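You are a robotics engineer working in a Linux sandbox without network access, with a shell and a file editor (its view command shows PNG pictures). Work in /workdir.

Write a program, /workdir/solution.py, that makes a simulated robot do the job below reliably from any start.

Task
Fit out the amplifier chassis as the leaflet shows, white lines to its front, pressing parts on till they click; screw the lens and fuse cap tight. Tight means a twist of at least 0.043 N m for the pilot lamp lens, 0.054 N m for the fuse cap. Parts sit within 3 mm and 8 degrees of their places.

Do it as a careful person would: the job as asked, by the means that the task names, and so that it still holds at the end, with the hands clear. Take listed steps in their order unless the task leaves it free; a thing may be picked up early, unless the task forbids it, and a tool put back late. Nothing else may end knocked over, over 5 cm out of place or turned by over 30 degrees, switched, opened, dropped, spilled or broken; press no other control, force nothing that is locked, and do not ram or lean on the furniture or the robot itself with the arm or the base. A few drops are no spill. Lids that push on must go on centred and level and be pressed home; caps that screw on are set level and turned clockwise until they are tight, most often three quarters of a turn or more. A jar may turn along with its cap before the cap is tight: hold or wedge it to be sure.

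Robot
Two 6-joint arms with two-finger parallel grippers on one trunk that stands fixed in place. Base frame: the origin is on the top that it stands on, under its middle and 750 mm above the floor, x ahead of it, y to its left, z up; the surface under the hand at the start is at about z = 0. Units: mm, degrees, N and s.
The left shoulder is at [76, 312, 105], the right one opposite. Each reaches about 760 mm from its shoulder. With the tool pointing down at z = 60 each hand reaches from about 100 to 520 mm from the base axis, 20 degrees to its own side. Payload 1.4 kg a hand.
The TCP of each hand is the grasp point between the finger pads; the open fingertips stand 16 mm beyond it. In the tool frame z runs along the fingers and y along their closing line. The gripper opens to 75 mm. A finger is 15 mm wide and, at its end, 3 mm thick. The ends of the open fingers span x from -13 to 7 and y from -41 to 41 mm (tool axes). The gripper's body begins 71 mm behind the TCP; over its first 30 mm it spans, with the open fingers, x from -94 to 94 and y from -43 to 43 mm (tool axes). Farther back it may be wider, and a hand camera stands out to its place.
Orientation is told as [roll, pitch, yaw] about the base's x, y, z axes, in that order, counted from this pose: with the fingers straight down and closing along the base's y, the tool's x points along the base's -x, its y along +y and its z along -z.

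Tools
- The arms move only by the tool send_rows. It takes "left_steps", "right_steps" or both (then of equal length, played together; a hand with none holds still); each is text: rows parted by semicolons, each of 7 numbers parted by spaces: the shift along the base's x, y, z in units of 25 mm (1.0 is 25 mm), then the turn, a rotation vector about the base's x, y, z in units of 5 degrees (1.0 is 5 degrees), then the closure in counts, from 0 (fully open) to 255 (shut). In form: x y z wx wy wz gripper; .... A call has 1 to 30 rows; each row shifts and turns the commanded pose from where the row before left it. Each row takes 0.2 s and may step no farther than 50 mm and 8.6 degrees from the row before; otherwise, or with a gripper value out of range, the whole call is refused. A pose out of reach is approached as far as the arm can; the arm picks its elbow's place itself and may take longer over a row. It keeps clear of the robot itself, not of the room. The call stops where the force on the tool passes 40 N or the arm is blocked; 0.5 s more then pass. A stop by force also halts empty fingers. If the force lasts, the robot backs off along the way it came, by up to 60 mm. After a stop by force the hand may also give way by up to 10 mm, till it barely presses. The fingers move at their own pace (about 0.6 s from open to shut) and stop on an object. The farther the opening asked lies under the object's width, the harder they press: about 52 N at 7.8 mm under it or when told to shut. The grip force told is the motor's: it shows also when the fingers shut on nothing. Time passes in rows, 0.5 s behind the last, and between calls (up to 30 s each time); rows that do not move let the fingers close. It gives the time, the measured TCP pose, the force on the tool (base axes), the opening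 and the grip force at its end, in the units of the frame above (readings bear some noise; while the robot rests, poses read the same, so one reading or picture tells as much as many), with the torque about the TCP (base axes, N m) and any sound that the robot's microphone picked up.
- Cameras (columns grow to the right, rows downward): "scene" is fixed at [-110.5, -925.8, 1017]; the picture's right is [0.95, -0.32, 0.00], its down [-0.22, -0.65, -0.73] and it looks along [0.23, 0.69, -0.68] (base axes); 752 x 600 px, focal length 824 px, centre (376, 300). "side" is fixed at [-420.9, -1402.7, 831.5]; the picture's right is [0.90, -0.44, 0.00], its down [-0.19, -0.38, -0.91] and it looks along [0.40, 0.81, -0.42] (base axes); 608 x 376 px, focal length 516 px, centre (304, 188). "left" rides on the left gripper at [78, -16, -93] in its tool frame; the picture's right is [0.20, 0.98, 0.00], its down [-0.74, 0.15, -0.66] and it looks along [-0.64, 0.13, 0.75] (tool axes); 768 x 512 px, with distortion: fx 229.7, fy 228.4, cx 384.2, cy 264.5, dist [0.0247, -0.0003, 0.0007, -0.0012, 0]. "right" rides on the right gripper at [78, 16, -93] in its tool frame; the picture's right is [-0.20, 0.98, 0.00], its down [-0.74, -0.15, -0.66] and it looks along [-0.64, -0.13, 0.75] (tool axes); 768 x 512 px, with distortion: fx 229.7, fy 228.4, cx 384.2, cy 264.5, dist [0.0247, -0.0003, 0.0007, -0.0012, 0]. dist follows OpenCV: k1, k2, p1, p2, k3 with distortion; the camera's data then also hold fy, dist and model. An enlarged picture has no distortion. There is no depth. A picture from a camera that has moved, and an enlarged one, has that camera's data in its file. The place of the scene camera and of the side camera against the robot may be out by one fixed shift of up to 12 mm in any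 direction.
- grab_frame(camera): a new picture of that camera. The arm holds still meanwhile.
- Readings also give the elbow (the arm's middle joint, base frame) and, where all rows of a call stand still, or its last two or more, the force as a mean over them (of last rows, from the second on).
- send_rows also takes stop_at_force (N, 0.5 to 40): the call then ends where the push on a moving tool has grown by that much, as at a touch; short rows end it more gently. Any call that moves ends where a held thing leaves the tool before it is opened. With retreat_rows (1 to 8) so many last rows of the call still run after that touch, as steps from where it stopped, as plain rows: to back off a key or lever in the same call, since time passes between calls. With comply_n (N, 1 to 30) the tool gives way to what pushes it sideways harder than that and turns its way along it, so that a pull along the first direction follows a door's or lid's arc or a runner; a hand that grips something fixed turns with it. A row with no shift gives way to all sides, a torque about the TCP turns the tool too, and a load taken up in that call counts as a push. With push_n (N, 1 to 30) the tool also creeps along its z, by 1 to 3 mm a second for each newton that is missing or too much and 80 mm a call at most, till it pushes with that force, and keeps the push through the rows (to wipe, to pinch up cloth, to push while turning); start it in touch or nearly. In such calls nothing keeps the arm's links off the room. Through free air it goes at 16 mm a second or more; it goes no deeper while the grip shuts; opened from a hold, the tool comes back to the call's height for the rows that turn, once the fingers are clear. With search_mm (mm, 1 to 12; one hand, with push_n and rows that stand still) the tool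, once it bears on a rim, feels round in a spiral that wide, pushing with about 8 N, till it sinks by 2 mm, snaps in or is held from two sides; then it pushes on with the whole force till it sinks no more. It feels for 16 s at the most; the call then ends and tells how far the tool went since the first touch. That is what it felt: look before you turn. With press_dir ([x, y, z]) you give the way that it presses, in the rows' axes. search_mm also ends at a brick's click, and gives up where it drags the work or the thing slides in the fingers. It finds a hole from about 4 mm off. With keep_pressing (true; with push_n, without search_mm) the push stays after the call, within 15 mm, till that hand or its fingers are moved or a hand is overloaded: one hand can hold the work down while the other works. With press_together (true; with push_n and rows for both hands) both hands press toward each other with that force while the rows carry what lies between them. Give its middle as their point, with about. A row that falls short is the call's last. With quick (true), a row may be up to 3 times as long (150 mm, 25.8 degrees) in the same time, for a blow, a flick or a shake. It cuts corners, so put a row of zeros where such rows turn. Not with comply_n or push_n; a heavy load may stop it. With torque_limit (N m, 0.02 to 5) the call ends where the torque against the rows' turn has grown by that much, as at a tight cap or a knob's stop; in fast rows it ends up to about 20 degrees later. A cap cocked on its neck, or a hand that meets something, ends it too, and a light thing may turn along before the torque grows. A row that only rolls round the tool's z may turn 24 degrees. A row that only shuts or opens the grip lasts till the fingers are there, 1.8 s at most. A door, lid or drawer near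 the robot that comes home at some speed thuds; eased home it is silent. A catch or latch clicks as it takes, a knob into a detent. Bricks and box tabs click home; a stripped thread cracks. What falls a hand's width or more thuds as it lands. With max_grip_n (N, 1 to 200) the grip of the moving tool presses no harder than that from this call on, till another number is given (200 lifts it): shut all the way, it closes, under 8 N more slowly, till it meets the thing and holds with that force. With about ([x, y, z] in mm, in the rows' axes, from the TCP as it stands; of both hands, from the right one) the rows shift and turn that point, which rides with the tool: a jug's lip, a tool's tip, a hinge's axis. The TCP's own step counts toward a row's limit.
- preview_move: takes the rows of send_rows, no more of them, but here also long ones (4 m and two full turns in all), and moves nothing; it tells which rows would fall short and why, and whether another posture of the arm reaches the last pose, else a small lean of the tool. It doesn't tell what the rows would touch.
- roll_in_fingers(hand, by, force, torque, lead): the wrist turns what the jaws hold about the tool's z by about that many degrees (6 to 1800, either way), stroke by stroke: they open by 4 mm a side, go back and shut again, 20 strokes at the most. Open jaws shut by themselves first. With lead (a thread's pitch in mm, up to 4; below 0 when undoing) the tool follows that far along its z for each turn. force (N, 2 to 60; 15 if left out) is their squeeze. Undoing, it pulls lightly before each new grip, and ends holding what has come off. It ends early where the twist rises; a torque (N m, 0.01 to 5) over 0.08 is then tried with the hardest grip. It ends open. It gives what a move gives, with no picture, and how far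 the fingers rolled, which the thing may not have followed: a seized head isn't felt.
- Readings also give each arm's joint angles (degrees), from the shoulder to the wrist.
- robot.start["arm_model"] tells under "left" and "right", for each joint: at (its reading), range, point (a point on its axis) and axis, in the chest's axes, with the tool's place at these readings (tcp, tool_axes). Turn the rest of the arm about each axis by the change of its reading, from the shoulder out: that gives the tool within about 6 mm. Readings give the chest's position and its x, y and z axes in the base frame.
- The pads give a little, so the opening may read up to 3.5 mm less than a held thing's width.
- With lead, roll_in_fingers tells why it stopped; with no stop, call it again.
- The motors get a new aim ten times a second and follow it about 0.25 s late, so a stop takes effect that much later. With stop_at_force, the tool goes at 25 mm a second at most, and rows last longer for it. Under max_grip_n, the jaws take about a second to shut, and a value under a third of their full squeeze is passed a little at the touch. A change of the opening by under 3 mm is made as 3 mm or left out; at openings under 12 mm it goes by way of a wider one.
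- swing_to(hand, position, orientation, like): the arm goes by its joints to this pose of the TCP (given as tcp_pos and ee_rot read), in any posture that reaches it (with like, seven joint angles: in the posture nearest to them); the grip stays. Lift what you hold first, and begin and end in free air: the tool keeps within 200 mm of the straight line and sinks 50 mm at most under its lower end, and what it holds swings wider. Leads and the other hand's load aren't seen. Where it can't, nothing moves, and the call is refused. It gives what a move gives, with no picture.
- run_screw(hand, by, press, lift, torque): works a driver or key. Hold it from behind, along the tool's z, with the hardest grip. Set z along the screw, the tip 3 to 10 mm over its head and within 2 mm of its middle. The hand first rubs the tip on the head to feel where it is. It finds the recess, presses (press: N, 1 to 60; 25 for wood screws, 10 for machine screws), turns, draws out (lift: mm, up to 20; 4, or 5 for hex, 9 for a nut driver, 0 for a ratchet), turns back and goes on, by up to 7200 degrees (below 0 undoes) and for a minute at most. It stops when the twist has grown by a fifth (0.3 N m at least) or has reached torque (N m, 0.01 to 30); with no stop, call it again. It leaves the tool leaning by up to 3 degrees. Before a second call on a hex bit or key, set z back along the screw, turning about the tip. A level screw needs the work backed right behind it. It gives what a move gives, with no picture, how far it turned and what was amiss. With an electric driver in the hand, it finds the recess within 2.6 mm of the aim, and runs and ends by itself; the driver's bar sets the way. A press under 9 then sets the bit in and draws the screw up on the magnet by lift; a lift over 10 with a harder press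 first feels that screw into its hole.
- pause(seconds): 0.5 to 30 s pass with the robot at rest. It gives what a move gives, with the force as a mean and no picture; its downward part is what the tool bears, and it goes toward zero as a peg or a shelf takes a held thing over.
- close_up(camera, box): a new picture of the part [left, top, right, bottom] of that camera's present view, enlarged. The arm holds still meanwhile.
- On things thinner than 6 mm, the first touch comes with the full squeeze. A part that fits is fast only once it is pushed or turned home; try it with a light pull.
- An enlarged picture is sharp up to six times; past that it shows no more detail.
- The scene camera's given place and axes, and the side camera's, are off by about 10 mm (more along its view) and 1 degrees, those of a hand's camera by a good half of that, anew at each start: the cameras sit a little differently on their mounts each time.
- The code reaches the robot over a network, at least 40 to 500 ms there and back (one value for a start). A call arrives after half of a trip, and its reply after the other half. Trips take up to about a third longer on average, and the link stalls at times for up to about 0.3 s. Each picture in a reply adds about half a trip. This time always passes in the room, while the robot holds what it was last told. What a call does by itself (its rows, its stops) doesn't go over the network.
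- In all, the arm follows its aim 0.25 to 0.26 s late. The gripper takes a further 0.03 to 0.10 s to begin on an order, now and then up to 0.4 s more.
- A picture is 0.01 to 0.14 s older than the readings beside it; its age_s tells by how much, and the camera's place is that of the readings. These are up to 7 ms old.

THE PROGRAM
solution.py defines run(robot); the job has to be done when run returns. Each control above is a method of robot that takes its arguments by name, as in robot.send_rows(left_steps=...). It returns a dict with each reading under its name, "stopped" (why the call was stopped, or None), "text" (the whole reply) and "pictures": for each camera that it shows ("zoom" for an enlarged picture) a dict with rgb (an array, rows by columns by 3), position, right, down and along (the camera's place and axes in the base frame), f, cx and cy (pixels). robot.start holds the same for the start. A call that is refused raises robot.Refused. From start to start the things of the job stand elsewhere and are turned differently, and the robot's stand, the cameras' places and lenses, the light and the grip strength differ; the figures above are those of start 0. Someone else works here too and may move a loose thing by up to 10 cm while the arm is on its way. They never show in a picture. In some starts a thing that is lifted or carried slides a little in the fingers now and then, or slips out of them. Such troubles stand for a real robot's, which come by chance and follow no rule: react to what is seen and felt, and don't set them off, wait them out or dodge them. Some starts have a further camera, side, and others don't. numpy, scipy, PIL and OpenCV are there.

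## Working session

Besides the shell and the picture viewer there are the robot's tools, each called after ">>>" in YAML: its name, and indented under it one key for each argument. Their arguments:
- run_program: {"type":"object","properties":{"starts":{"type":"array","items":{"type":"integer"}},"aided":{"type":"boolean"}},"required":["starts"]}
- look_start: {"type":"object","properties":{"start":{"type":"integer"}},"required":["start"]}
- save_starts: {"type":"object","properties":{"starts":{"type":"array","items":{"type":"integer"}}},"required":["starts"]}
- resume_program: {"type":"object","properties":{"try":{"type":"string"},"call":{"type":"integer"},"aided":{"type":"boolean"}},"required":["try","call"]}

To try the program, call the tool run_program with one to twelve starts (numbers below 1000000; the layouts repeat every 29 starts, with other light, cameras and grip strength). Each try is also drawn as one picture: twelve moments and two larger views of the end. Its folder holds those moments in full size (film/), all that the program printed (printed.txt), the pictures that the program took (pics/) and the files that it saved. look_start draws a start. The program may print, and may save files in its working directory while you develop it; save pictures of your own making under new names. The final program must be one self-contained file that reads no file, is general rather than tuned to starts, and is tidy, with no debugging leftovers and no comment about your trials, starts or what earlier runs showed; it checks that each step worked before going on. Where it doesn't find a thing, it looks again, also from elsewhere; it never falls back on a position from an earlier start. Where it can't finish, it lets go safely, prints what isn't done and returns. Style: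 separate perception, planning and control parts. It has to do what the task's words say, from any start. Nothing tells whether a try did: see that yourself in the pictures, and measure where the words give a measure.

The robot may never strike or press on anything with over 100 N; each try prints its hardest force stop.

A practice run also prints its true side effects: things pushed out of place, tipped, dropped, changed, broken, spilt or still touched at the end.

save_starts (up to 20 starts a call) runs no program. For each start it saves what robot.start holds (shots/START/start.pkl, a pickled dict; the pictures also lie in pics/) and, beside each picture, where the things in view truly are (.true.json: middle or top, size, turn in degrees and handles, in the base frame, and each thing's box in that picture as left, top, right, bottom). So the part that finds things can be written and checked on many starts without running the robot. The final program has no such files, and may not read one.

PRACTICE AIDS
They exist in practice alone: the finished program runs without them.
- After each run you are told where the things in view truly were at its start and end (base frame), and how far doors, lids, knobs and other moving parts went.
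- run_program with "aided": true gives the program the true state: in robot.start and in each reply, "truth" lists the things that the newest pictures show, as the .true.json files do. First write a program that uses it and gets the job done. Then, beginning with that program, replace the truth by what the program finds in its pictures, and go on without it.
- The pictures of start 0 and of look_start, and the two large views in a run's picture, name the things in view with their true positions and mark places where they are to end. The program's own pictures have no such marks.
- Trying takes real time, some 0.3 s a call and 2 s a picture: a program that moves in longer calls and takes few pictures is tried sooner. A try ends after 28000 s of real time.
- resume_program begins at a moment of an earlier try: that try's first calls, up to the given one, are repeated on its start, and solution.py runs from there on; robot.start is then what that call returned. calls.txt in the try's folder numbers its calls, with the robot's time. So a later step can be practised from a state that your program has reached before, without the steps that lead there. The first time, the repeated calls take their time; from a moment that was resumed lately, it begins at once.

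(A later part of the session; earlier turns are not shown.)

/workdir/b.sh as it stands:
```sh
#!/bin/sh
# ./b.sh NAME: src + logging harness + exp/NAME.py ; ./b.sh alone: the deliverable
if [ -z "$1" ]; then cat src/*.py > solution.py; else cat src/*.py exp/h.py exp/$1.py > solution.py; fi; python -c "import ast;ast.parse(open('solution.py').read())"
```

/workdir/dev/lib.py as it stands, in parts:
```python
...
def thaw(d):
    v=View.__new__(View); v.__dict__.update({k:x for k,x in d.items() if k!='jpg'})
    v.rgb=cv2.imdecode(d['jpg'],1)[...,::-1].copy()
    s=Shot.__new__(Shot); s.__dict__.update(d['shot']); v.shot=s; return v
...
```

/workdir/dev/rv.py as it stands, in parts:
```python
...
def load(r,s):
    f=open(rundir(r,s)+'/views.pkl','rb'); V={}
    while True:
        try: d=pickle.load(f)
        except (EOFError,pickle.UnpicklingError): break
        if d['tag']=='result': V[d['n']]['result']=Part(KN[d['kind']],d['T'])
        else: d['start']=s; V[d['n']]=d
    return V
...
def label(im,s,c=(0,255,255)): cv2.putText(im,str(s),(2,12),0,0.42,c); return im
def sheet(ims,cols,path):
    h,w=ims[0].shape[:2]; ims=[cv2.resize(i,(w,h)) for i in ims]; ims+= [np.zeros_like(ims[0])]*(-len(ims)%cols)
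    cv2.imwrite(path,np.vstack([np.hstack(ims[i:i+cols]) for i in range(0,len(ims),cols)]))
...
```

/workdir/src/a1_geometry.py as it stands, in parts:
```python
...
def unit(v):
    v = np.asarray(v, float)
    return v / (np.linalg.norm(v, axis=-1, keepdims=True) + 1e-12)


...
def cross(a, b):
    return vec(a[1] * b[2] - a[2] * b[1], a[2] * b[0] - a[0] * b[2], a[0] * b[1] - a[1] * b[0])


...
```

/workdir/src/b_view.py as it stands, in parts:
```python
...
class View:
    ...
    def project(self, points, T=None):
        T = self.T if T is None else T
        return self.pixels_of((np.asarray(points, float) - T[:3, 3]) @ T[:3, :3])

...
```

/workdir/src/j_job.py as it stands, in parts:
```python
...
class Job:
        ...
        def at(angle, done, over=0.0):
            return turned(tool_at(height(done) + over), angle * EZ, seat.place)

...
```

>>> run_program:
  starts: [806,835,864,893,645,646,647,648]
  aided: true

```text
start 806: the program ran to its end; ended at 322 s after 133 calls; force stops 0; side effects: none; picture: runs/042_start806/film.png
truly, at the start (base frame, mm): mains fuse middle [217.0, 397.0, 25.0], turned -90.0 degrees; power tube middle [424.0, 591.0, 15.0], turned -155.0 degrees; power tube middle [219.0, 499.0, 25.0], turned -134.0 degrees; rectifier tube middle [291.0, 575.0, 25.0], turned 84.0 degrees; filter capacitor middle [331.0, 459.0, 46.0], turned -110.0 degrees; preamp tube middle [212.0, 449.0, 19.0], turned -85.0 degrees; preamp tube middle [229.0, 554.0, 19.0], turned -107.0 degrees; preamp tube middle [326.0, 403.0, 37.0], turned -34.0 degrees; tube shield middle [224.0, -245.0, 21.0], turned 163.0 degrees; tube shield middle [339.0, -237.0, 41.0], turned -90.0 degrees; tube shield middle [345.0, -308.0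, 21.0], turned 124.0 degrees; fuse cap middle [192.0, -194.0, 22.0], turned -119.0 degrees; pilot lamp lens middle [339.0, -134.0, 17.0], turned -90.0 degrees; amplifier knob middle [305.0, -80.0, 18.0], turned -77.0 degrees; amplifier knob middle [276.0, -145.0, 18.0], turned -125.0 degrees; amplifier knob middle [325.0, -183.0, 18.0], turned -42.0 degrees
truly, at the end (base frame, mm): power tube middle [105.0, 669.0, 15.0], turned -87.0 degrees; power tube middle [215.0, 503.0, 25.0], turned 145.0 degrees; rectifier tube middle [288.0, 575.0, 25.0], turned 161.0 degrees; filter capacitor middle [331.0, 459.0, 46.0], turned -110.0 degrees; preamp tube middle [212.0, 444.0, 19.0], turned -89.0 degrees; preamp tube middle [230.0, 557.0, 19.0], turned 60.0 degrees; preamp tube middle [326.0, 403.0, 37.0], turned -34.0 degrees; tube shield middle [224.0, -245.0, 21.0], turned 164.0 degrees; tube shield middle [339.0, -237.0, 41.0], turned -90.0 degrees; tube shield middle [345.0, -308.0, 21.0], turned 124.0 degrees; fuse cap middle [192.0, -194.0, 22.0], turned -119.0 degrees; pilot lamp lens middle [339.0, -134.0, 17.0], turned -90.0 degrees; amplifier knob middle [305.0, -80.0, 18.0], turned -77.0 degrees; amplifier knob middle [276.0, -145.0, 18.0], turned -125.0 degrees; amplifier knob middle [325.0, -183.0, 18.0], turned -42.0 degrees; amplifier knob middle [276.0, -241.0, 18.0], turned -50.0 degrees
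Stopped: FREED power tub [-154.3 519.7 16.2] t93.0 l89? | err [-0.3 0.7 1.2] t93.
LEFT ['first power socket'] cpu 286 mem 336 real 861

start 835: the program ran to its end; ended at 257 s after 121 calls; force stops 0; side effects: none; picture: runs/042_start835/film.png
truly, at the start (base frame, mm): mains fuse middle [217.0, 397.0, 25.0], turned -90.0 degrees; power tube middle [424.0, 591.0, 15.0], turned -155.0 degrees; power tube middle [219.0, 499.0, 25.0], turned -134.0 degrees; rectifier tube middle [291.0, 575.0, 25.0], turned 84.0 degrees; filter capacitor middle [331.0, 459.0, 46.0], turned -110.0 degrees; preamp tube middle [212.0, 449.0, 19.0], turned -85.0 degrees; preamp tube middle [229.0, 554.0, 19.0], turned -107.0 degrees; preamp tube middle [326.0, 403.0, 37.0], turned -34.0 degrees; tube shield middle [224.0, -245.0, 21.0], turned 163.0 degrees; tube shield middle [339.0, -237.0, 41.0], turned -90.0 degrees; tube shield middle [345.0, -308.0, 21.0], turned 124.0 degrees; fuse cap middle [192.0, -194.0, 22.0], turned -119.0 degrees; pilot lamp lens middle [339.0, -134.0, 17.0], turned -90.0 degrees; amplifier knob middle [305.0, -80.0, 18.0], turned -77.0 degrees; amplifier knob middle [276.0, -145.0, 18.0], turned -125.0 degrees; amplifier knob middle [325.0, -183.0, 18.0], turned -42.0 degrees
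truly, at the end (base frame, mm): power tube middle [104.0, 667.0, 16.0], turned -83.0 degrees; power tube middle [213.0, 504.0, 25.0], turned 143.0 degrees; rectifier tube middle [288.0, 575.0, 25.0], turned 161.0 degrees; filter capacitor middle [331.0, 459.0, 46.0], turned -110.0 degrees; preamp tube middle [212.0, 444.0, 19.0], turned -89.0 degrees; preamp tube middle [230.0, 556.0, 19.0], turned 60.0 degrees; preamp tube middle [326.0, 403.0, 37.0], turned -34.0 degrees; tube shield middle [224.0, -245.0, 21.0], turned 164.0 degrees; tube shield middle [339.0, -237.0, 41.0], turned -90.0 degrees; tube shield middle [345.0, -308.0, 21.0], turned 124.0 degrees; fuse cap middle [192.0, -194.0, 22.0], turned -119.0 degrees; pilot lamp lens middle [339.0, -134.0, 17.0], turned -90.0 degrees; amplifier knob middle [305.0, -80.0, 18.0], turned -77.0 degrees; amplifier knob middle [276.0, -145.0, 18.0], turned -125.0 degrees; amplifier knob middle [325.0, -183.0, 18.0], turned -42.0 degrees; amplifier knob middle [276.0, -241.0, 18.0], turned -50.0 degrees
Stopped: FREED power tub [-154.4 520.1 16.5] t93.2 l89? | err [0.6 3.1 0.5] t93.
LEFT ['first power socket'] cpu 124 mem 336 real 592

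start 864: the program ran to its end; ended at 431 s after 150 calls; force stops 0; side effects: none; picture: runs/042_start864/film.png
truly, at the start (base frame, mm): mains fuse middle [217.0, 397.0, 25.0], turned -90.0 degrees; power tube middle [424.0, 591.0, 15.0], turned -155.0 degrees; power tube middle [219.0, 499.0, 25.0], turned -134.0 degrees; rectifier tube middle [291.0, 575.0, 25.0], turned 84.0 degrees; filter capacitor middle [331.0, 459.0, 46.0], turned -110.0 degrees; preamp tube middle [212.0, 449.0, 19.0], turned -85.0 degrees; preamp tube middle [229.0, 554.0, 19.0], turned -107.0 degrees; preamp tube middle [326.0, 403.0, 37.0], turned -34.0 degrees; tube shield middle [224.0, -245.0, 21.0], turned 163.0 degrees; tube shield middle [339.0, -237.0, 41.0], turned -90.0 degrees; tube shield middle [345.0, -308.0, 21.0], turned 124.0 degrees; fuse cap middle [192.0, -194.0, 22.0], turned -119.0 degrees; pilot lamp lens middle [339.0, -134.0, 17.0], turned -90.0 degrees; amplifier knob middle [305.0, -80.0, 18.0], turned -77.0 degrees; amplifier knob middle [276.0, -145.0, 18.0], turned -125.0 degrees; amplifier knob middle [325.0, -183.0, 18.0], turned -42.0 degrees
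truly, at the end (base frame, mm): power tube middle [104.0, 672.0, 15.0], turned -84.0 degrees; power tube middle [215.0, 503.0, 25.0], turned 145.0 degrees; rectifier tube middle [288.0, 575.0, 25.0], turned 161.0 degrees; filter capacitor middle [331.0, 459.0, 46.0], turned -110.0 degrees; preamp tube middle [212.0, 444.0, 19.0], turned -89.0 degrees; preamp tube middle [230.0, 556.0, 19.0], turned 60.0 degrees; preamp tube middle [326.0, 403.0, 37.0], turned -34.0 degrees; tube shield middle [224.0, -245.0, 21.0], turned 164.0 degrees; tube shield middle [339.0, -237.0, 41.0], turned -90.0 degrees; tube shield middle [345.0, -308.0, 21.0], turned 124.0 degrees; fuse cap middle [192.0, -194.0, 22.0], turned -119.0 degrees; pilot lamp lens middle [339.0, -134.0, 17.0], turned -90.0 degrees; amplifier knob middle [305.0, -80.0, 18.0], turned -77.0 degrees; amplifier knob middle [276.0, -145.0, 18.0], turned -125.0 degrees; amplifier knob middle [325.0, -183.0, 18.0], turned -42.0 degrees; amplifier knob middle [276.0, -241.0, 18.0], turned -50.0 degrees
Stopped: FREED power tub [-154.9 521.6 16.7] t93.0 l90? | err [ 0.1 -0.4 1.7] t93.
LEFT ['first power socket'] cpu 384 mem 335 real 1095

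start 893: the program ran to its end; ended at 230 s after 119 calls; force stops 0; side effects: none; picture: runs/042_start893/film.png
truly, at the start (base frame, mm): mains fuse middle [217.0, 397.0, 25.0], turned -90.0 degrees; power tube middle [424.0, 591.0, 15.0], turned -155.0 degrees; power tube middle [219.0, 499.0, 25.0], turned -134.0 degrees; rectifier tube middle [291.0, 575.0, 25.0], turned 84.0 degrees; filter capacitor middle [331.0, 459.0, 46.0], turned -110.0 degrees; preamp tube middle [212.0, 449.0, 19.0], turned -85.0 degrees; preamp tube middle [229.0, 554.0, 19.0], turned -107.0 degrees; preamp tube middle [326.0, 403.0, 37.0], turned -34.0 degrees; tube shield middle [224.0, -245.0, 21.0], turned 163.0 degrees; tube shield middle [339.0, -237.0, 41.0], turned -90.0 degrees; tube shield middle [345.0, -308.0, 21.0], turned 124.0 degrees; fuse cap middle [192.0, -194.0, 22.0], turned -119.0 degrees; pilot lamp lens middle [339.0, -134.0, 17.0], turned -90.0 degrees; amplifier knob middle [305.0, -80.0, 18.0], turned -77.0 degrees; amplifier knob middle [276.0, -145.0, 18.0], turned -125.0 degrees; amplifier knob middle [325.0, -183.0, 18.0], turned -42.0 degrees
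truly, at the end (base frame, mm): power tube middle [104.0, 671.0, 15.0], turned -85.0 degrees; power tube middle [215.0, 503.0, 25.0], turned 145.0 degrees; rectifier tube middle [288.0, 575.0, 25.0], turned 161.0 degrees; filter capacitor middle [330.0, 458.0, 46.0], turned -111.0 degrees; preamp tube middle [212.0, 444.0, 19.0], turned -89.0 degrees; preamp tube middle [230.0, 556.0, 19.0], turned 60.0 degrees; preamp tube middle [326.0, 403.0, 37.0], turned -34.0 degrees; tube shield middle [224.0, -245.0, 21.0], turned 164.0 degrees; tube shield middle [339.0, -237.0, 41.0], turned -90.0 degrees; tube shield middle [345.0, -308.0, 21.0], turned 124.0 degrees; pilot lamp lens middle [339.0, -134.0, 17.0], turned -90.0 degrees; amplifier knob middle [305.0, -80.0, 18.0], turned -77.0 degrees; amplifier knob middle [276.0, -145.0, 18.0], turned -125.0 degrees; amplifier knob middle [325.0, -183.0, 18.0], turned -42.0 degrees; amplifier knob middle [276.0, -241.0, 18.0], turned -50.0 degrees; letter middle [268.0, -400.0, 2.0], turned -178.0 degrees
Stopped: FREED power tub [-154.7 520.6 15.8] t93.1 l90? | err [ 0.3 -0.4 0.8] t93.
LEFT ['first power socket'] cpu 112 mem 337 real 537

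start 645: the program ran to its end; ended at 918 s after 663 calls; force stops 0; side effects: none; picture: runs/042_start645/film.png
truly, at the start (base frame, mm): mains fuse middle [217.0, 297.0, 25.0], turned -90.0 degrees; power tube middle [191.0, 394.0, 24.0], turned 96.0 degrees; power tube middle [331.0, 301.0, 51.0], turned -120.0 degrees; rectifier tube middle [331.0, 475.0, 56.0], turned -75.0 degrees; filter capacitor middle [246.0, 488.0, 25.0], turned -36.0 degrees; preamp tube middle [208.0, 423.0, 19.0], turned -90.0 degrees; preamp tube middle [212.0, 334.0, 19.0], turned -145.0 degrees; preamp tube middle [270.0, 302.0, 42.0], turned -90.0 degrees; tube shield middle [339.0, -285.0, 41.0], turned -90.0 degrees; tube shield middle [339.0, -337.0, 41.0], turned -90.0 degrees; tube shield middle [207.0, -296.0, 21.0], turned 17.0 degrees; fuse cap middle [169.0, -242.0, 22.0], turned 139.0 degrees; pilot lamp lens middle [339.0, -234.0, 17.0], turned -90.0 degrees; amplifier knob middle [244.0, -197.0, 18.0], turned 147.0 degrees; amplifier knob middle [318.0, -196.0, 18.0], turned 171.0 degrees; amplifier knob middle [276.0, -293.0, 18.0], turned -80.0 degrees
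truly, at the end (base frame, mm): mains fuse middle [217.0, 297.0, 25.0], turned -90.0 degrees; power tube middle [191.0, 394.0, 24.0], turned 96.0 degrees; power tube middle [331.0, 301.0, 51.0], turned -120.0 degrees; rectifier tube middle [331.0, 475.0, 56.0], turned -75.0 degrees; filter capacitor middle [246.0, 488.0, 25.0], turned -36.0 degrees; preamp tube middle [208.0, 423.0, 19.0], turned -90.0 degrees; preamp tube middle [212.0, 334.0, 19.0], turned -145.0 degrees; preamp tube middle [270.0, 302.0, 42.0], turned -90.0 degrees; tube shield middle [339.0, -285.0, 41.0], turned -90.0 degrees; tube shield middle [339.0, -337.0, 41.0], turned -90.0 degrees; tube shield middle [-10.0, -518.0, 12.0], turned 90.0 degrees; fuse cap middle [169.0, -242.0, 22.0], turned 139.0 degrees; pilot lamp lens middle [339.0, -234.0, 17.0], turned -90.0 degrees; amplifier knob middle [244.0, -197.0, 18.0], turned 147.0 degrees; amplifier knob middle [318.0, -196.0, 18.0], turned 171.0 degrees; amplifier knob middle [276.0, -293.0, 18.0], turned -80.0 degrees
Stopped: TIME.
LEFT ['preamp tube 1'] cpu 227 mem 340 real 1526

start 646: the program ran to its end; ended at 215 s after 147 calls; force stops 0; side effects: none; picture: runs/042_start646/film.png
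truly, at the start (base frame, mm): mains fuse middle [217.0, 347.0, 25.0], turned -90.0 degrees; power tube middle [250.0, 491.0, 24.0], turned 72.0 degrees; power tube middle [331.0, 351.0, 51.0], turned -120.0 degrees; rectifier tube middle [329.0, 615.0, 16.0], turned 114.0 degrees; filter capacitor middle [331.0, 409.0, 46.0], turned -110.0 degrees; preamp tube middle [254.0, 533.0, 19.0], turned -63.0 degrees; preamp tube middle [201.0, 435.0, 19.0], turned -175.0 degrees; preamp tube middle [231.0, 401.0, 19.0], turned 156.0 degrees; tube shield middle [228.0, -277.0, 21.0], turned 66.0 degrees; tube shield middle [339.0, -287.0, 41.0], turned -90.0 degrees; tube shield middle [339.0, -339.0, 41.0], turned -90.0 degrees; fuse cap middle [208.0, -206.0, 22.0], turned 67.0 degrees; pilot lamp lens middle [227.0, -126.0, 17.0], turned -121.0 degrees; amplifier knob middle [334.0, -212.0, 18.0], turned -93.0 degrees; amplifier knob middle [272.0, -176.0, 18.0], turned -146.0 degrees; amplifier knob middle [298.0, -258.0, 18.0], turned -37.0 degrees
truly, at the end (base frame, mm): power tube middle [250.0, 491.0, 24.0], turned 72.0 degrees; power tube middle [331.0, 351.0, 51.0], turned -120.0 degrees; rectifier tube middle [329.0, 615.0, 16.0], turned 114.0 degrees; filter capacitor middle [331.0, 409.0, 46.0], turned -110.0 degrees; preamp tube middle [254.0, 533.0, 19.0], turned -63.0 degrees; preamp tube middle [201.0, 435.0, 19.0], turned -175.0 degrees; preamp tube middle [231.0, 401.0, 19.0], turned 156.0 degrees; tube shield middle [239.0, 21.0, 91.0], turned 133.0 degrees; tube shield middle [339.0, -287.0, 41.0], turned -90.0 degrees; tube shield middle [339.0, -339.0, 41.0], turned -90.0 degrees; fuse cap middle [208.0, -206.0, 22.0], turned 67.0 degrees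; pilot lamp lens middle [227.0, -126.0, 17.0], turned -121.0 degrees; amplifier knob middle [334.0, -212.0, 18.0], turned -93.0 degrees; amplifier knob middle [272.0, -176.0, 18.0], turned -146.0 degrees; amplifier knob middle [298.0, -258.0, 18.0], turned -37.0 degrees; amplifier knob middle [235.0, -331.0, 18.0], turned 170.0 degrees
Stopped: FREED shield [-18.8 -80.5 89.7] t1.0 | err [ 1.2 -1.5 -1.3] t0.
LEFT ['preamp tube 1'] cpu 56 mem 341 real 463

start 647: the program ran to its end; ended at 710 s after 335 calls; force stops 0; side effects: none; picture: runs/042_start647/film.png
truly, at the start (base frame, mm): mains fuse middle [217.0, 447.0, 25.0], turned -90.0 degrees; power tube middle [223.0, 648.0, 25.0], turned -31.0 degrees; power tube middle [293.0, 450.0, 49.0], turned 34.0 degrees; rectifier tube middle [298.0, 670.0, 22.0], turned 67.0 degrees; filter capacitor middle [272.0, 604.0, 25.0], turned -131.0 degrees; preamp tube middle [210.0, 587.0, 19.0], turned 49.0 degrees; preamp tube middle [381.0, 419.0, 10.0], turned -39.0 degrees; preamp tube middle [215.0, 491.0, 19.0], turned -18.0 degrees; tube shield middle [339.0, -135.0, 41.0], turned -90.0 degrees; tube shield middle [339.0, -187.0, 41.0], turned -90.0 degrees; tube shield middle [298.0, -250.0, 21.0], turned -156.0 degrees; fuse cap middle [155.0, -28.0, 22.0], turned -154.0 degrees; pilot lamp lens middle [339.0, -84.0, 17.0], turned -90.0 degrees; amplifier knob middle [276.0, -47.0, 18.0], turned -70.0 degrees; amplifier knob middle [250.0, -98.0, 18.0], turned -39.0 degrees; amplifier knob middle [276.0, -143.0, 18.0], turned -80.0 degrees
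truly, at the end (base frame, mm): mains fuse middle [217.0, 447.0, 25.0], turned -90.0 degrees; power tube middle [223.0, 648.0, 25.0], turned -31.0 degrees; power tube middle [293.0, 450.0, 49.0], turned 34.0 degrees; rectifier tube middle [298.0, 670.0, 22.0], turned 67.0 degrees; filter capacitor middle [272.0, 604.0, 25.0], turned -131.0 degrees; preamp tube middle [210.0, 587.0, 19.0], turned 49.0 degrees; preamp tube middle [381.0, 419.0, 10.0], turned -39.0 degrees; preamp tube middle [215.0, 491.0, 19.0], turned -18.0 degrees; tube shield middle [339.0, -135.0, 41.0], turned -90.0 degrees; tube shield middle [339.0, -187.0, 41.0], turned -90.0 degrees; tube shield middle [206.0, 131.0, 71.0], turned 28.0 degrees; fuse cap middle [155.0, -28.0, 22.0], turned -154.0 degrees; pilot lamp lens middle [339.0, -84.0, 17.0], turned -90.0 degrees; amplifier knob middle [276.0, -47.0, 18.0], turned -70.0 degrees; amplifier knob middle [250.0, -98.0, 18.0], turned -39.0 degrees; amplifier knob middle [276.0, -143.0, 18.0], turned -80.0 degrees
Stopped: TIME.
LEFT ['preamp tube 1'] cpu 528 mem 339 real 1503

start 648: the program ran to its end; ended at 531 s after 358 calls; force stops 0; side effects: none; picture: runs/042_start648/film.png
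truly, at the start (base frame, mm): mains fuse middle [217.0, 347.0, 25.0], turned -90.0 degrees; power tube middle [284.0, 613.0, 16.0], turned -121.0 degrees; power tube middle [380.0, 480.0, 16.0], turned 13.0 degrees; rectifier tube middle [202.0, 455.0, 24.0], turned 63.0 degrees; filter capacitor middle [229.0, 399.0, 25.0], turned -32.0 degrees; preamp tube middle [287.0, 507.0, 19.0], turned 178.0 degrees; preamp tube middle [236.0, 512.0, 19.0], turned -70.0 degrees; preamp tube middle [270.0, 352.0, 42.0], turned -90.0 degrees; tube shield middle [232.0, -259.0, 21.0], turned -171.0 degrees; tube shield middle [339.0, -287.0, 41.0], turned -90.0 degrees; tube shield middle [339.0, -339.0, 41.0], turned -90.0 degrees; fuse cap middle [135.0, -11.0, 22.0], turned -58.0 degrees; pilot lamp lens middle [339.0, -184.0, 17.0], turned -90.0 degrees; amplifier knob middle [307.0, -139.0, 18.0], turned 155.0 degrees; amplifier knob middle [275.0, -219.0, 18.0], turned 175.0 degrees; amplifier knob middle [320.0, -241.0, 18.0], turned 159.0 degrees
truly, at the end (base frame, mm): mains fuse middle [217.0, 347.0, 25.0], turned -90.0 degrees; power tube middle [284.0, 613.0, 16.0], turned -121.0 degrees; power tube middle [380.0, 480.0, 16.0], turned 13.0 degrees; rectifier tube middle [202.0, 455.0, 24.0], turned 63.0 degrees; filter capacitor middle [229.0, 399.0, 25.0], turned -32.0 degrees; preamp tube middle [287.0, 507.0, 19.0], turned 178.0 degrees; preamp tube middle [236.0, 512.0, 19.0], turned -70.0 degrees; preamp tube middle [270.0, 352.0, 42.0], turned -90.0 degrees; tube shield middle [238.0, 22.0, 91.0], turned -46.0 degrees; tube shield middle [339.0, -287.0, 41.0], turned -90.0 degrees; tube shield middle [339.0, -339.0, 41.0], turned -90.0 degrees;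 fuse cap middle [135.0, -11.0, 22.0], turned -58.0 degrees; pilot lamp lens middle [339.0, -184.0, 17.0], turned -90.0 degrees; amplifier knob middle [307.0, -139.0, 18.0], turned 156.0 degrees; amplifier knob middle [275.0, -219.0, 18.0], turned 175.0 degrees; amplifier knob middle [320.0, -241.0, 18.0], turned 159.0 degrees
Stopped: FREED shield [-18.7 -77.8 93. ] t0.8 | err [2.3 0.2 2. ] t180.
LEFT ['preamp tube 1'] cpu 142 mem 328 real 1010
```

```bash
cd /workdir; ./b.sh; for s in 645 647 648; do echo == $s; grep -E "LAID|SEARCH|searched|PRINT|TAKE|replan|True moved|NUDGED|inhand" runs/042_start$s/log.txt | cut -c1-190 | head -42; done
```

```text
== 645
  82   113  TAKE right park c41.3 [-51.9 -346. 21.9] t90 lean66 h37 gap26 tool24>24 to [-301.5 -570. 13.1] t90
  85   118   again #17 cam0.3 True moved 0.8 like 1.45 shield [ -51.2 -345.7 22.2] t90.0 | err [0.8 0.3 1.2] t90
  94   131   inhand #18 unplaced cam0.0  by [0.8 -0.3 -0.7] like 0.63 shield [-269. -570.4 29.8] t89.1 | err [-2. -1.4 -1.2] t90
 101   141 LAID FAR shield [-269.9 -569.3 11.6] t90.0 | err [-0.9 -1.3 -0.4] t90
 101   141  SEARCH shield [-51.2 -345.7 22.2]
 137   178   again #30 unplaced cam0.0 True moved 5.4 like 0.41 shield [-236.6 -130.8 16.6] t83.5
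 137   178  searched True ['shield [-236.6 -130.8 16.6] t83.5']
 137   178  TAKE right park c27.5 [-236.6 -130.8 16.6] t84 lean66 h65 gap26 tool34>66 to [-170. 70. 0.] t0
 140   181   again #31 unplaced cam0.0 True moved 5.4 like 0.51 shield [-240.5 -131.9 20.1] t76.5
 140   181   replan
 140   181  TAKE right ROLL c-10.8 [-240.5 -131.9 20.1] t77 lean47 h43 gap0 tool34>34 to [-271.6 -141.7 12.8] t77
 143   188   again #32 unplaced cam0.0 True moved 4.1 like 0.57 shield [-237.5 -133.7 17.9] t81.3
 154   202  SEARCH shield [-237.5 -133.7 17.9]
 163   210   again #37 unplaced cam0.0 True moved 8.0 like 0.49 shield [-236.8 -136. 16.9] t82.6
 163   210  searched True ['shield [-236.8 -136. 16.9] t82.6']
 163   210   NUDGED shield [-237.5 -133.7 17.9] t81.3 true (array([  80., -335.,   41.]), -180.0, 0)
 163   210  TAKE right park c27.9 [-236.8 -136. 16.9] t83 lean66 h65 gap26 tool31>66 to [-170. 70. 0.] t0
 171   218 PRINT shield: the fingers did not close on the shield
 173   223  TAKE right park c33.2 [-236.8 -136. 16.9] t83 lean66 h65 gap26 tool31>66 to [-170. 70. 0.] t0
 176   224  SEARCH shield [-236.8 -136. 16.9]
 194   238   again #45 unplaced cam0.0 True moved 6.4 like 0.50 shield [-234.5 -135.8 14.3] t87.2
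 194   238  searched True ['shield [-234.5 -135.8 14.3] t87.2']
 194   238   replan
 194   238  TAKE left ROLL c-4.7 [-234.5 -135.8 14.3] t87 lean38 h47 gap0 tool69>69 to [-266.1 -146.6 12.7] t87
 208   266  SEARCH shield [-234.5 -135.8 14.3]
 227   286   again #54 unplaced cam0.0 True moved 6.4 like 0.51 shield [-234.8 -136.1 15.6] t85.3
 227   286  searched True ['shield [-234.8 -136.1 15.6] t85.3']
 227   286   NUDGED shield [-234.5 -135.8 14.3] t87.2 true (array([  80., -335.,   41.]), -180.0, 0)
 227   286  TAKE right park c39.7 [-234.8 -136.1 15.6] t85 lean78 h62 gap26 tool30>78 to [-20. -65. 59.] t0
 236   296 PRINT shield: the fingers did not close on the shield
 238   300  SEARCH shield [-234.5 -135.8 14.3]
 260   326   again #62 cam0.4 True moved 6.6 like 0.37 shield [ -31.7 -164.2 76.5] t82.0
 260   326  searched True ['shield [ -31.7 -164.2 76.5] t82.0']
 260   326  TAKE right park c25.9 [-31.7 -164.2 76.5] t82 lean25 h64 gap26 tool57>25 to [-170. 70. 0.] t0
 263   333  SEARCH shield [-31.7 -164.2 76.5]
 303   373   again #76 unplaced cam0.0 True moved 3.9 like 0.45 shield [-235.9 -227.3 16.1] t84.2
 303   373  searched True ['shield [-235.9 -227.3 16.1] t84.2']
 303   373   replan
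 303   373  TAKE right ROLL c4.2 [-235.9 -227.3 16.1] t84 lean53 h41 gap0 tool38>38 to [-267.2 -216.3 12.9] t84
 306   382   again #77 unplaced cam0.0 True moved 3.1 like 0.36 shield [-235.5 -227.9 13.1] t90.0
 306   382   replan
 306   382  TAKE left park c37.6 [-235.5 -227.9 13.1] t90 lean63 h42 gap26 tool32>63 to [-20. -65. 59.] t0
== 647
  82   143  TAKE right park c38.7 [39.6 -449.9 22.2] t90 lean90 h34 gap26 tool0>15 to [-49.3 -104.3 140.9] t90
  85   150   again #17 cam0.1 True moved 0.4 like 0.68 shield [ 39.3 -449.7 22. ] t90.0 | err [0.3 0.3 1. ] t90
  94   168   inhand #18 cam0.1  by [-0.3 0.4 -0.1] like 0.74 shield [ -20.3 -119. 158.7] t91.2 | err [-0.3 -0. 0.7] t91
 105   189 LAID FAR shield [ -23.3 -120.4 123.2] t89.8
 105   189  SEARCH shield [39.3 -449.7 22. ]
 174   288   again #41 unplaced cam0.0 True moved 3.8 like 0.41 shield [-233.6 -282.3 13.2] t90.0
 174   288  searched True ['shield [-233.6 -282.3 13.2] t90.0']
 174   288  TAKE left ROLL c-4.9 [-233.6 -282.3 13.2] t90 lean45 h45 gap0 tool49>49 to [-225.5 -282.5 13.2] t90
 178   304   again #42 unplaced cam0.0 True moved 5.5 like 0.56 shield [-232. -278.7 17. ] t110.4
 178   304   replan
 178   304  TAKE left ROLL c-2.5 [-232. -278.7 17. ] t110 lean64 h35 gap0 tool49>49 to [-223.7 -279.2 28. ] t110
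 181   310   again #43 unplaced cam0.0 True moved 7.0 like 0.56 shield [-228.3 -276.7 22.6] t110.4
 191   328   again #45 unplaced cam0.0 True moved 6.2 like 0.55 shield [-223.8 -278.7 26.4] t124.1
 191   328   NUDGED shield [-223.8 -278.7 26.4] t124.1 true (array([-53., -69.,  71.]), -62.0, 90)
 191   328  TAKE left ROLL c-9.3 [-223.8 -278.7 26.4] t124 lean86 h20 gap0 tool38>38 to [-250.1 -288.5 44.1] t124
 194   338  SEARCH shield [-223.8 -278.7 26.4]
 207   362   again #50 cam0.1 True moved 1.5 like 0.45 shield [-164.1 -382.1 19.8] t77.3
 207   362  searched True ['shield [-164.1 -382.1 19.8] t77.3']
 207   362   replan
 207   362  TAKE left park c25.1 [-164.1 -382.1 19.8] t77 lean57 h38 gap26 tool24>57 to [-95. -290. 9.] t0
 211   374  SEARCH shield [-164.1 -382.1 19.8]
 230   406   again #57 cam0.0 True moved 5.0 like 0.47 shield [-164.3 -380.6 20. ] t77.3
 230   406  searched True ['shield [-164.3 -380.6 20. ] t77.3']
 230   406   replan
 230   406  TAKE left park c25.4 [-164.3 -380.6 20. ] t77 lean57 h52 gap26 tool24>57 to [-95. -290. 9.] t0
 239   426 PRINT shield: the fingers did not close on the shield
 241   430  SEARCH shield [-164.1 -382.1 19.8]
 263   471  searched True ['shield [-231. -461.2 17.1] t82.7']
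 263   471  TAKE left ROLL c57.8 [-231. -461.2 17.1] t83 lean57 h72 gap0 tool78>78 to [-220.9 -491.6 13.1] t83
 267   520 PRINT shield: the left arm was stopped: a pose is out of its reach
 269   523  TAKE left ROLL c58.2 [-231. -461.2 17.1] t83 lean39 h72 gap0 tool61>61 to [-220.9 -491.6 13.1] t83
 271   563 PRINT shield: the left arm was stopped: a pose is out of its reach
 273   568  TAKE left ROLL c58.2 [-231. -461.2 17.1] t83 lean38 h72 gap0 tool60>60 to [-220.9 -491.6 13.1] t83
 276   600  SEARCH shield [-231. -461.2 17.1]
 289   624   again #70 unplaced cam0.0 True moved 5.8 like 0.44 shield [-168.3 -611.2 14.6] t90.0
 289   624  searched True ['shield [-168.3 -611.2 14.6] t90.0']
 289   624   replan
 289   624  TAKE right ROLL c5.8 [-168.3 -611.2 14.6] t90 lean52 h80 gap0 tool40>40 to [-89.5 -611.3 14.6] t90
 292   635   again #71 unplaced cam0.0 True moved 2.1 like 0.31 shield [-166.6 -610.4 15.4] t95.0
 303   662  SEARCH shield [-166.6 -610.4 15.4]
 321   688  searched False []
 321   688   NUDGED shield [-166.6 -610.4 15.4] t95.0 true (array([  80., -387.,   41.]), -180.0, 0)
== 648
  83   123  TAKE right park c58.6 [-26.8 -358.9 22. ] t90 lean90 h25 gap26 tool0>0 to [-202.3 -205.7 13.1] t90
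  86   131   again #17 cam0.3 True moved 0.3 like 1.52 shield [ -27. -358.9 21.9] t90.0 | err [0. 0.1 0.9] t90
  94   143   inhand #18 unplaced cam0.0  by [0.4 -0.4 -0.7] like 0.75 shield [-174.1 -190.8 28.2] t89.1 | err [ 0.9 -0.8 -0.8] t90
 101   155 LAID FAR shield [-173.7 -189.2 12. ] t89.6 | err [ 1.3 -0.2 0. ] t90
 101   155  SEARCH shield [-27. -358.9 21.9]
 125   176   again #26 cam0.2 True moved 7.7 like 0.36 shield [ -31.2 -164.6 76.3] t81.9
 125   176  searched True ['shield [ -31.2 -164.6 76.3] t81.9']
 125   176  TAKE right park c21.9 [-31.2 -164.6 76.3] t82 lean25 h64 gap26 tool57>25 to [-170. 25. 0.] t0
 128   182  SEARCH shield [-31.2 -164.6 76.3]
 167   220   again #40 unplaced cam0.0 True moved 4.4 like 0.37 shield [-235.3 -276.9 15.4] t85.6
 167   220  searched True ['shield [-235.3 -276.9 15.4] t85.6']
 167   220   replan
 167   220  TAKE right ROLL c5.3 [-235.3 -276.9 15.4] t86 lean61 h39 gap0 tool34>34 to [-266.7 -266. 13. ] t86
 170   230   again #41 unplaced cam0.0 True moved 4.9 like 0.44 shield [-235.8 -281.6 16.9] t83.5
 170   230   replan
 170   230  TAKE left ROLL c3.6 [-235.8 -281.6 16.9] t84 lean49 h41 gap0 tool44>44 to [-267.3 -271.1 13.4] t84
 175   263  SEARCH shield [-235.8 -281.6 16.9]
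 186   280   again #45 unplaced cam0.0 True moved 3.2 like 0.33 shield [-235.8 -177.7 17.7] t82.1
 186   280  searched True ['shield [-235.8 -177.7 17.7] t82.1']
 186   280   replan
 186   280  TAKE right ROLL c-5.9 [-235.8 -177.7 17.7] t82 lean45 h58 gap0 tool37>37 to [-267.3 -186.8 13.4] t82
 189   297  SEARCH shield [-235.8 -177.7 17.7]
 211   318   again #53 unplaced cam0.0 True moved 4.2 like 0.35 shield [-235.5 -277.1 15.3] t85.6
 211   318  searched True ['shield [-235.5 -277.1 15.3] t85.6']
 211   318   replan
 211   318  SEARCH shield [-235.8 -177.7 17.7]
 232   349   again #60 cam0.4 True moved 5.4 like 0.38 shield [ -31.2 -164.9 76. ] t82.0
 232   349  searched True ['shield [ -31.2 -164.9 76. ] t82.0']
 232   349  TAKE right park c22.8 [-31.2 -164.9 76. ] t82 lean25 h64 gap26 tool57>25 to [-170. 25. 0.] t0
 235   355  SEARCH shield [-31.2 -164.9 76. ]
 276   399  searched False []
 276   399   replan
 276   399  SEARCH shield [-31.2 -164.9 76. ]
 306   432   again #84 cam0.1 True moved 0.8 like 0.35 shield [-174.6 -189.1 12.8] t90.0 | err [ 0.4 -0.1 0.8] t90
 306   432  searched True ['shield [-174.6 -189.1 12.8] t90.0 | err [ 0.4 -0.1 0.8] t90']
 306   432  TAKE left park c50.0 [-174.6 -189.1 12.8] t90 lean90 h27 gap26 tool0>0 to [-127.7 520.7 13.1] t90
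 310   444   again #85 unplaced cam0.0 True moved 1.1 like 0.27 shield [-175.5 -189.8 12.8] t90.0 | err [-0.5 -0.8 0.8] t90
 310   444   replan
 310   444  TAKE right park c49.9 [-175.5 -189.8 12.8] t90 lean90 h34 gap26 tool0>15 to [37.3 -484.3 13.1] t90
 315   458   again #86 unplaced cam0.0 True moved 1.2 like 0.31 shield [-176.6 -189.4 12.6] t90.0 | err [-1.6 -0.4 0.6] t90
 323   472   inhand #87 unplaced cam0.0  by [0.7 0.2 -0.1] like 0.32 shield [ 10.9 -498.5 29.5] t91.3 | err [-0.1 -0.5 0.5] t90
 329   480  TAKE right park c26.3 [11.2 -500.4 16.2] t90 lean40 h49 gap26 tool52>40 to [-65. -245. 9.] t0
```

```bash
cd /workdir; cat > dev/t135.py <<'E'
exec(open('/workdir/dev/rv.py').read())
ims=[]
for r,s,ns in ((42,645,(29,30,31,62,76)),(42,647,(41,50,70)),(42,648,(26,40,83,84))):
    V=load(r,s)
    for n in ns:
        d=V[n]; v=thaw(d); im=cv2.imdecode(d['jpg'],1); p=d.get('result')
        if p:
            side=unit(cross(p.axis,v.eye-p.middle))*p.kind.radius
            q=v.project(np.array([p.at(0)+side,p.at(0)-side,p.at(p.kind.length)-side,p.at(p.kind.length)+side]))
            cv2.polylines(im,[q.astype(np.int32)],True,(0,255,0),1)
        ims.append(label(cv2.resize(im,(512,341)),f'{s} #{n}'))
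sheet(ims,3,'v/t.png')
E
python dev/t135.py; grep -n "def stand_solids" -A12 src/*.py
```

```text
src/h_arm.py:79:    def stand_solids(self):
src/h_arm.py-80-        """The arm's own foot, and the mast that stands between the arms."""
src/h_arm.py-81-        x, y, _ = self.foot
src/h_arm.py-82-        mast = self.model.on_bench(vec(-20, 0, 0)) * (1, 1, 0)
src/h_arm.py-83-        return [block((x - 52, x + 52, y - 118, y + 118), 35.0), post(vec(x, y, 130), 58), post(mast + 700 * EZ, 86)]
src/h_arm.py-84-
src/h_arm.py-85-    def reaches(self, T, margin=-2.0):
src/h_arm.py-86-        return self.kinematics.margin(self.model.joints(T, self.play)) > margin
src/h_arm.py-87-
src/h_arm.py-88-    def posture(self, T):
src/h_arm.py-89-        if not self.reaches(T):
src/h_arm.py-90-            raise Setback(f"a pose is out of the {self.name} arm's reach")
src/h_arm.py-91-        return self.model.joints(T, self.play)
```

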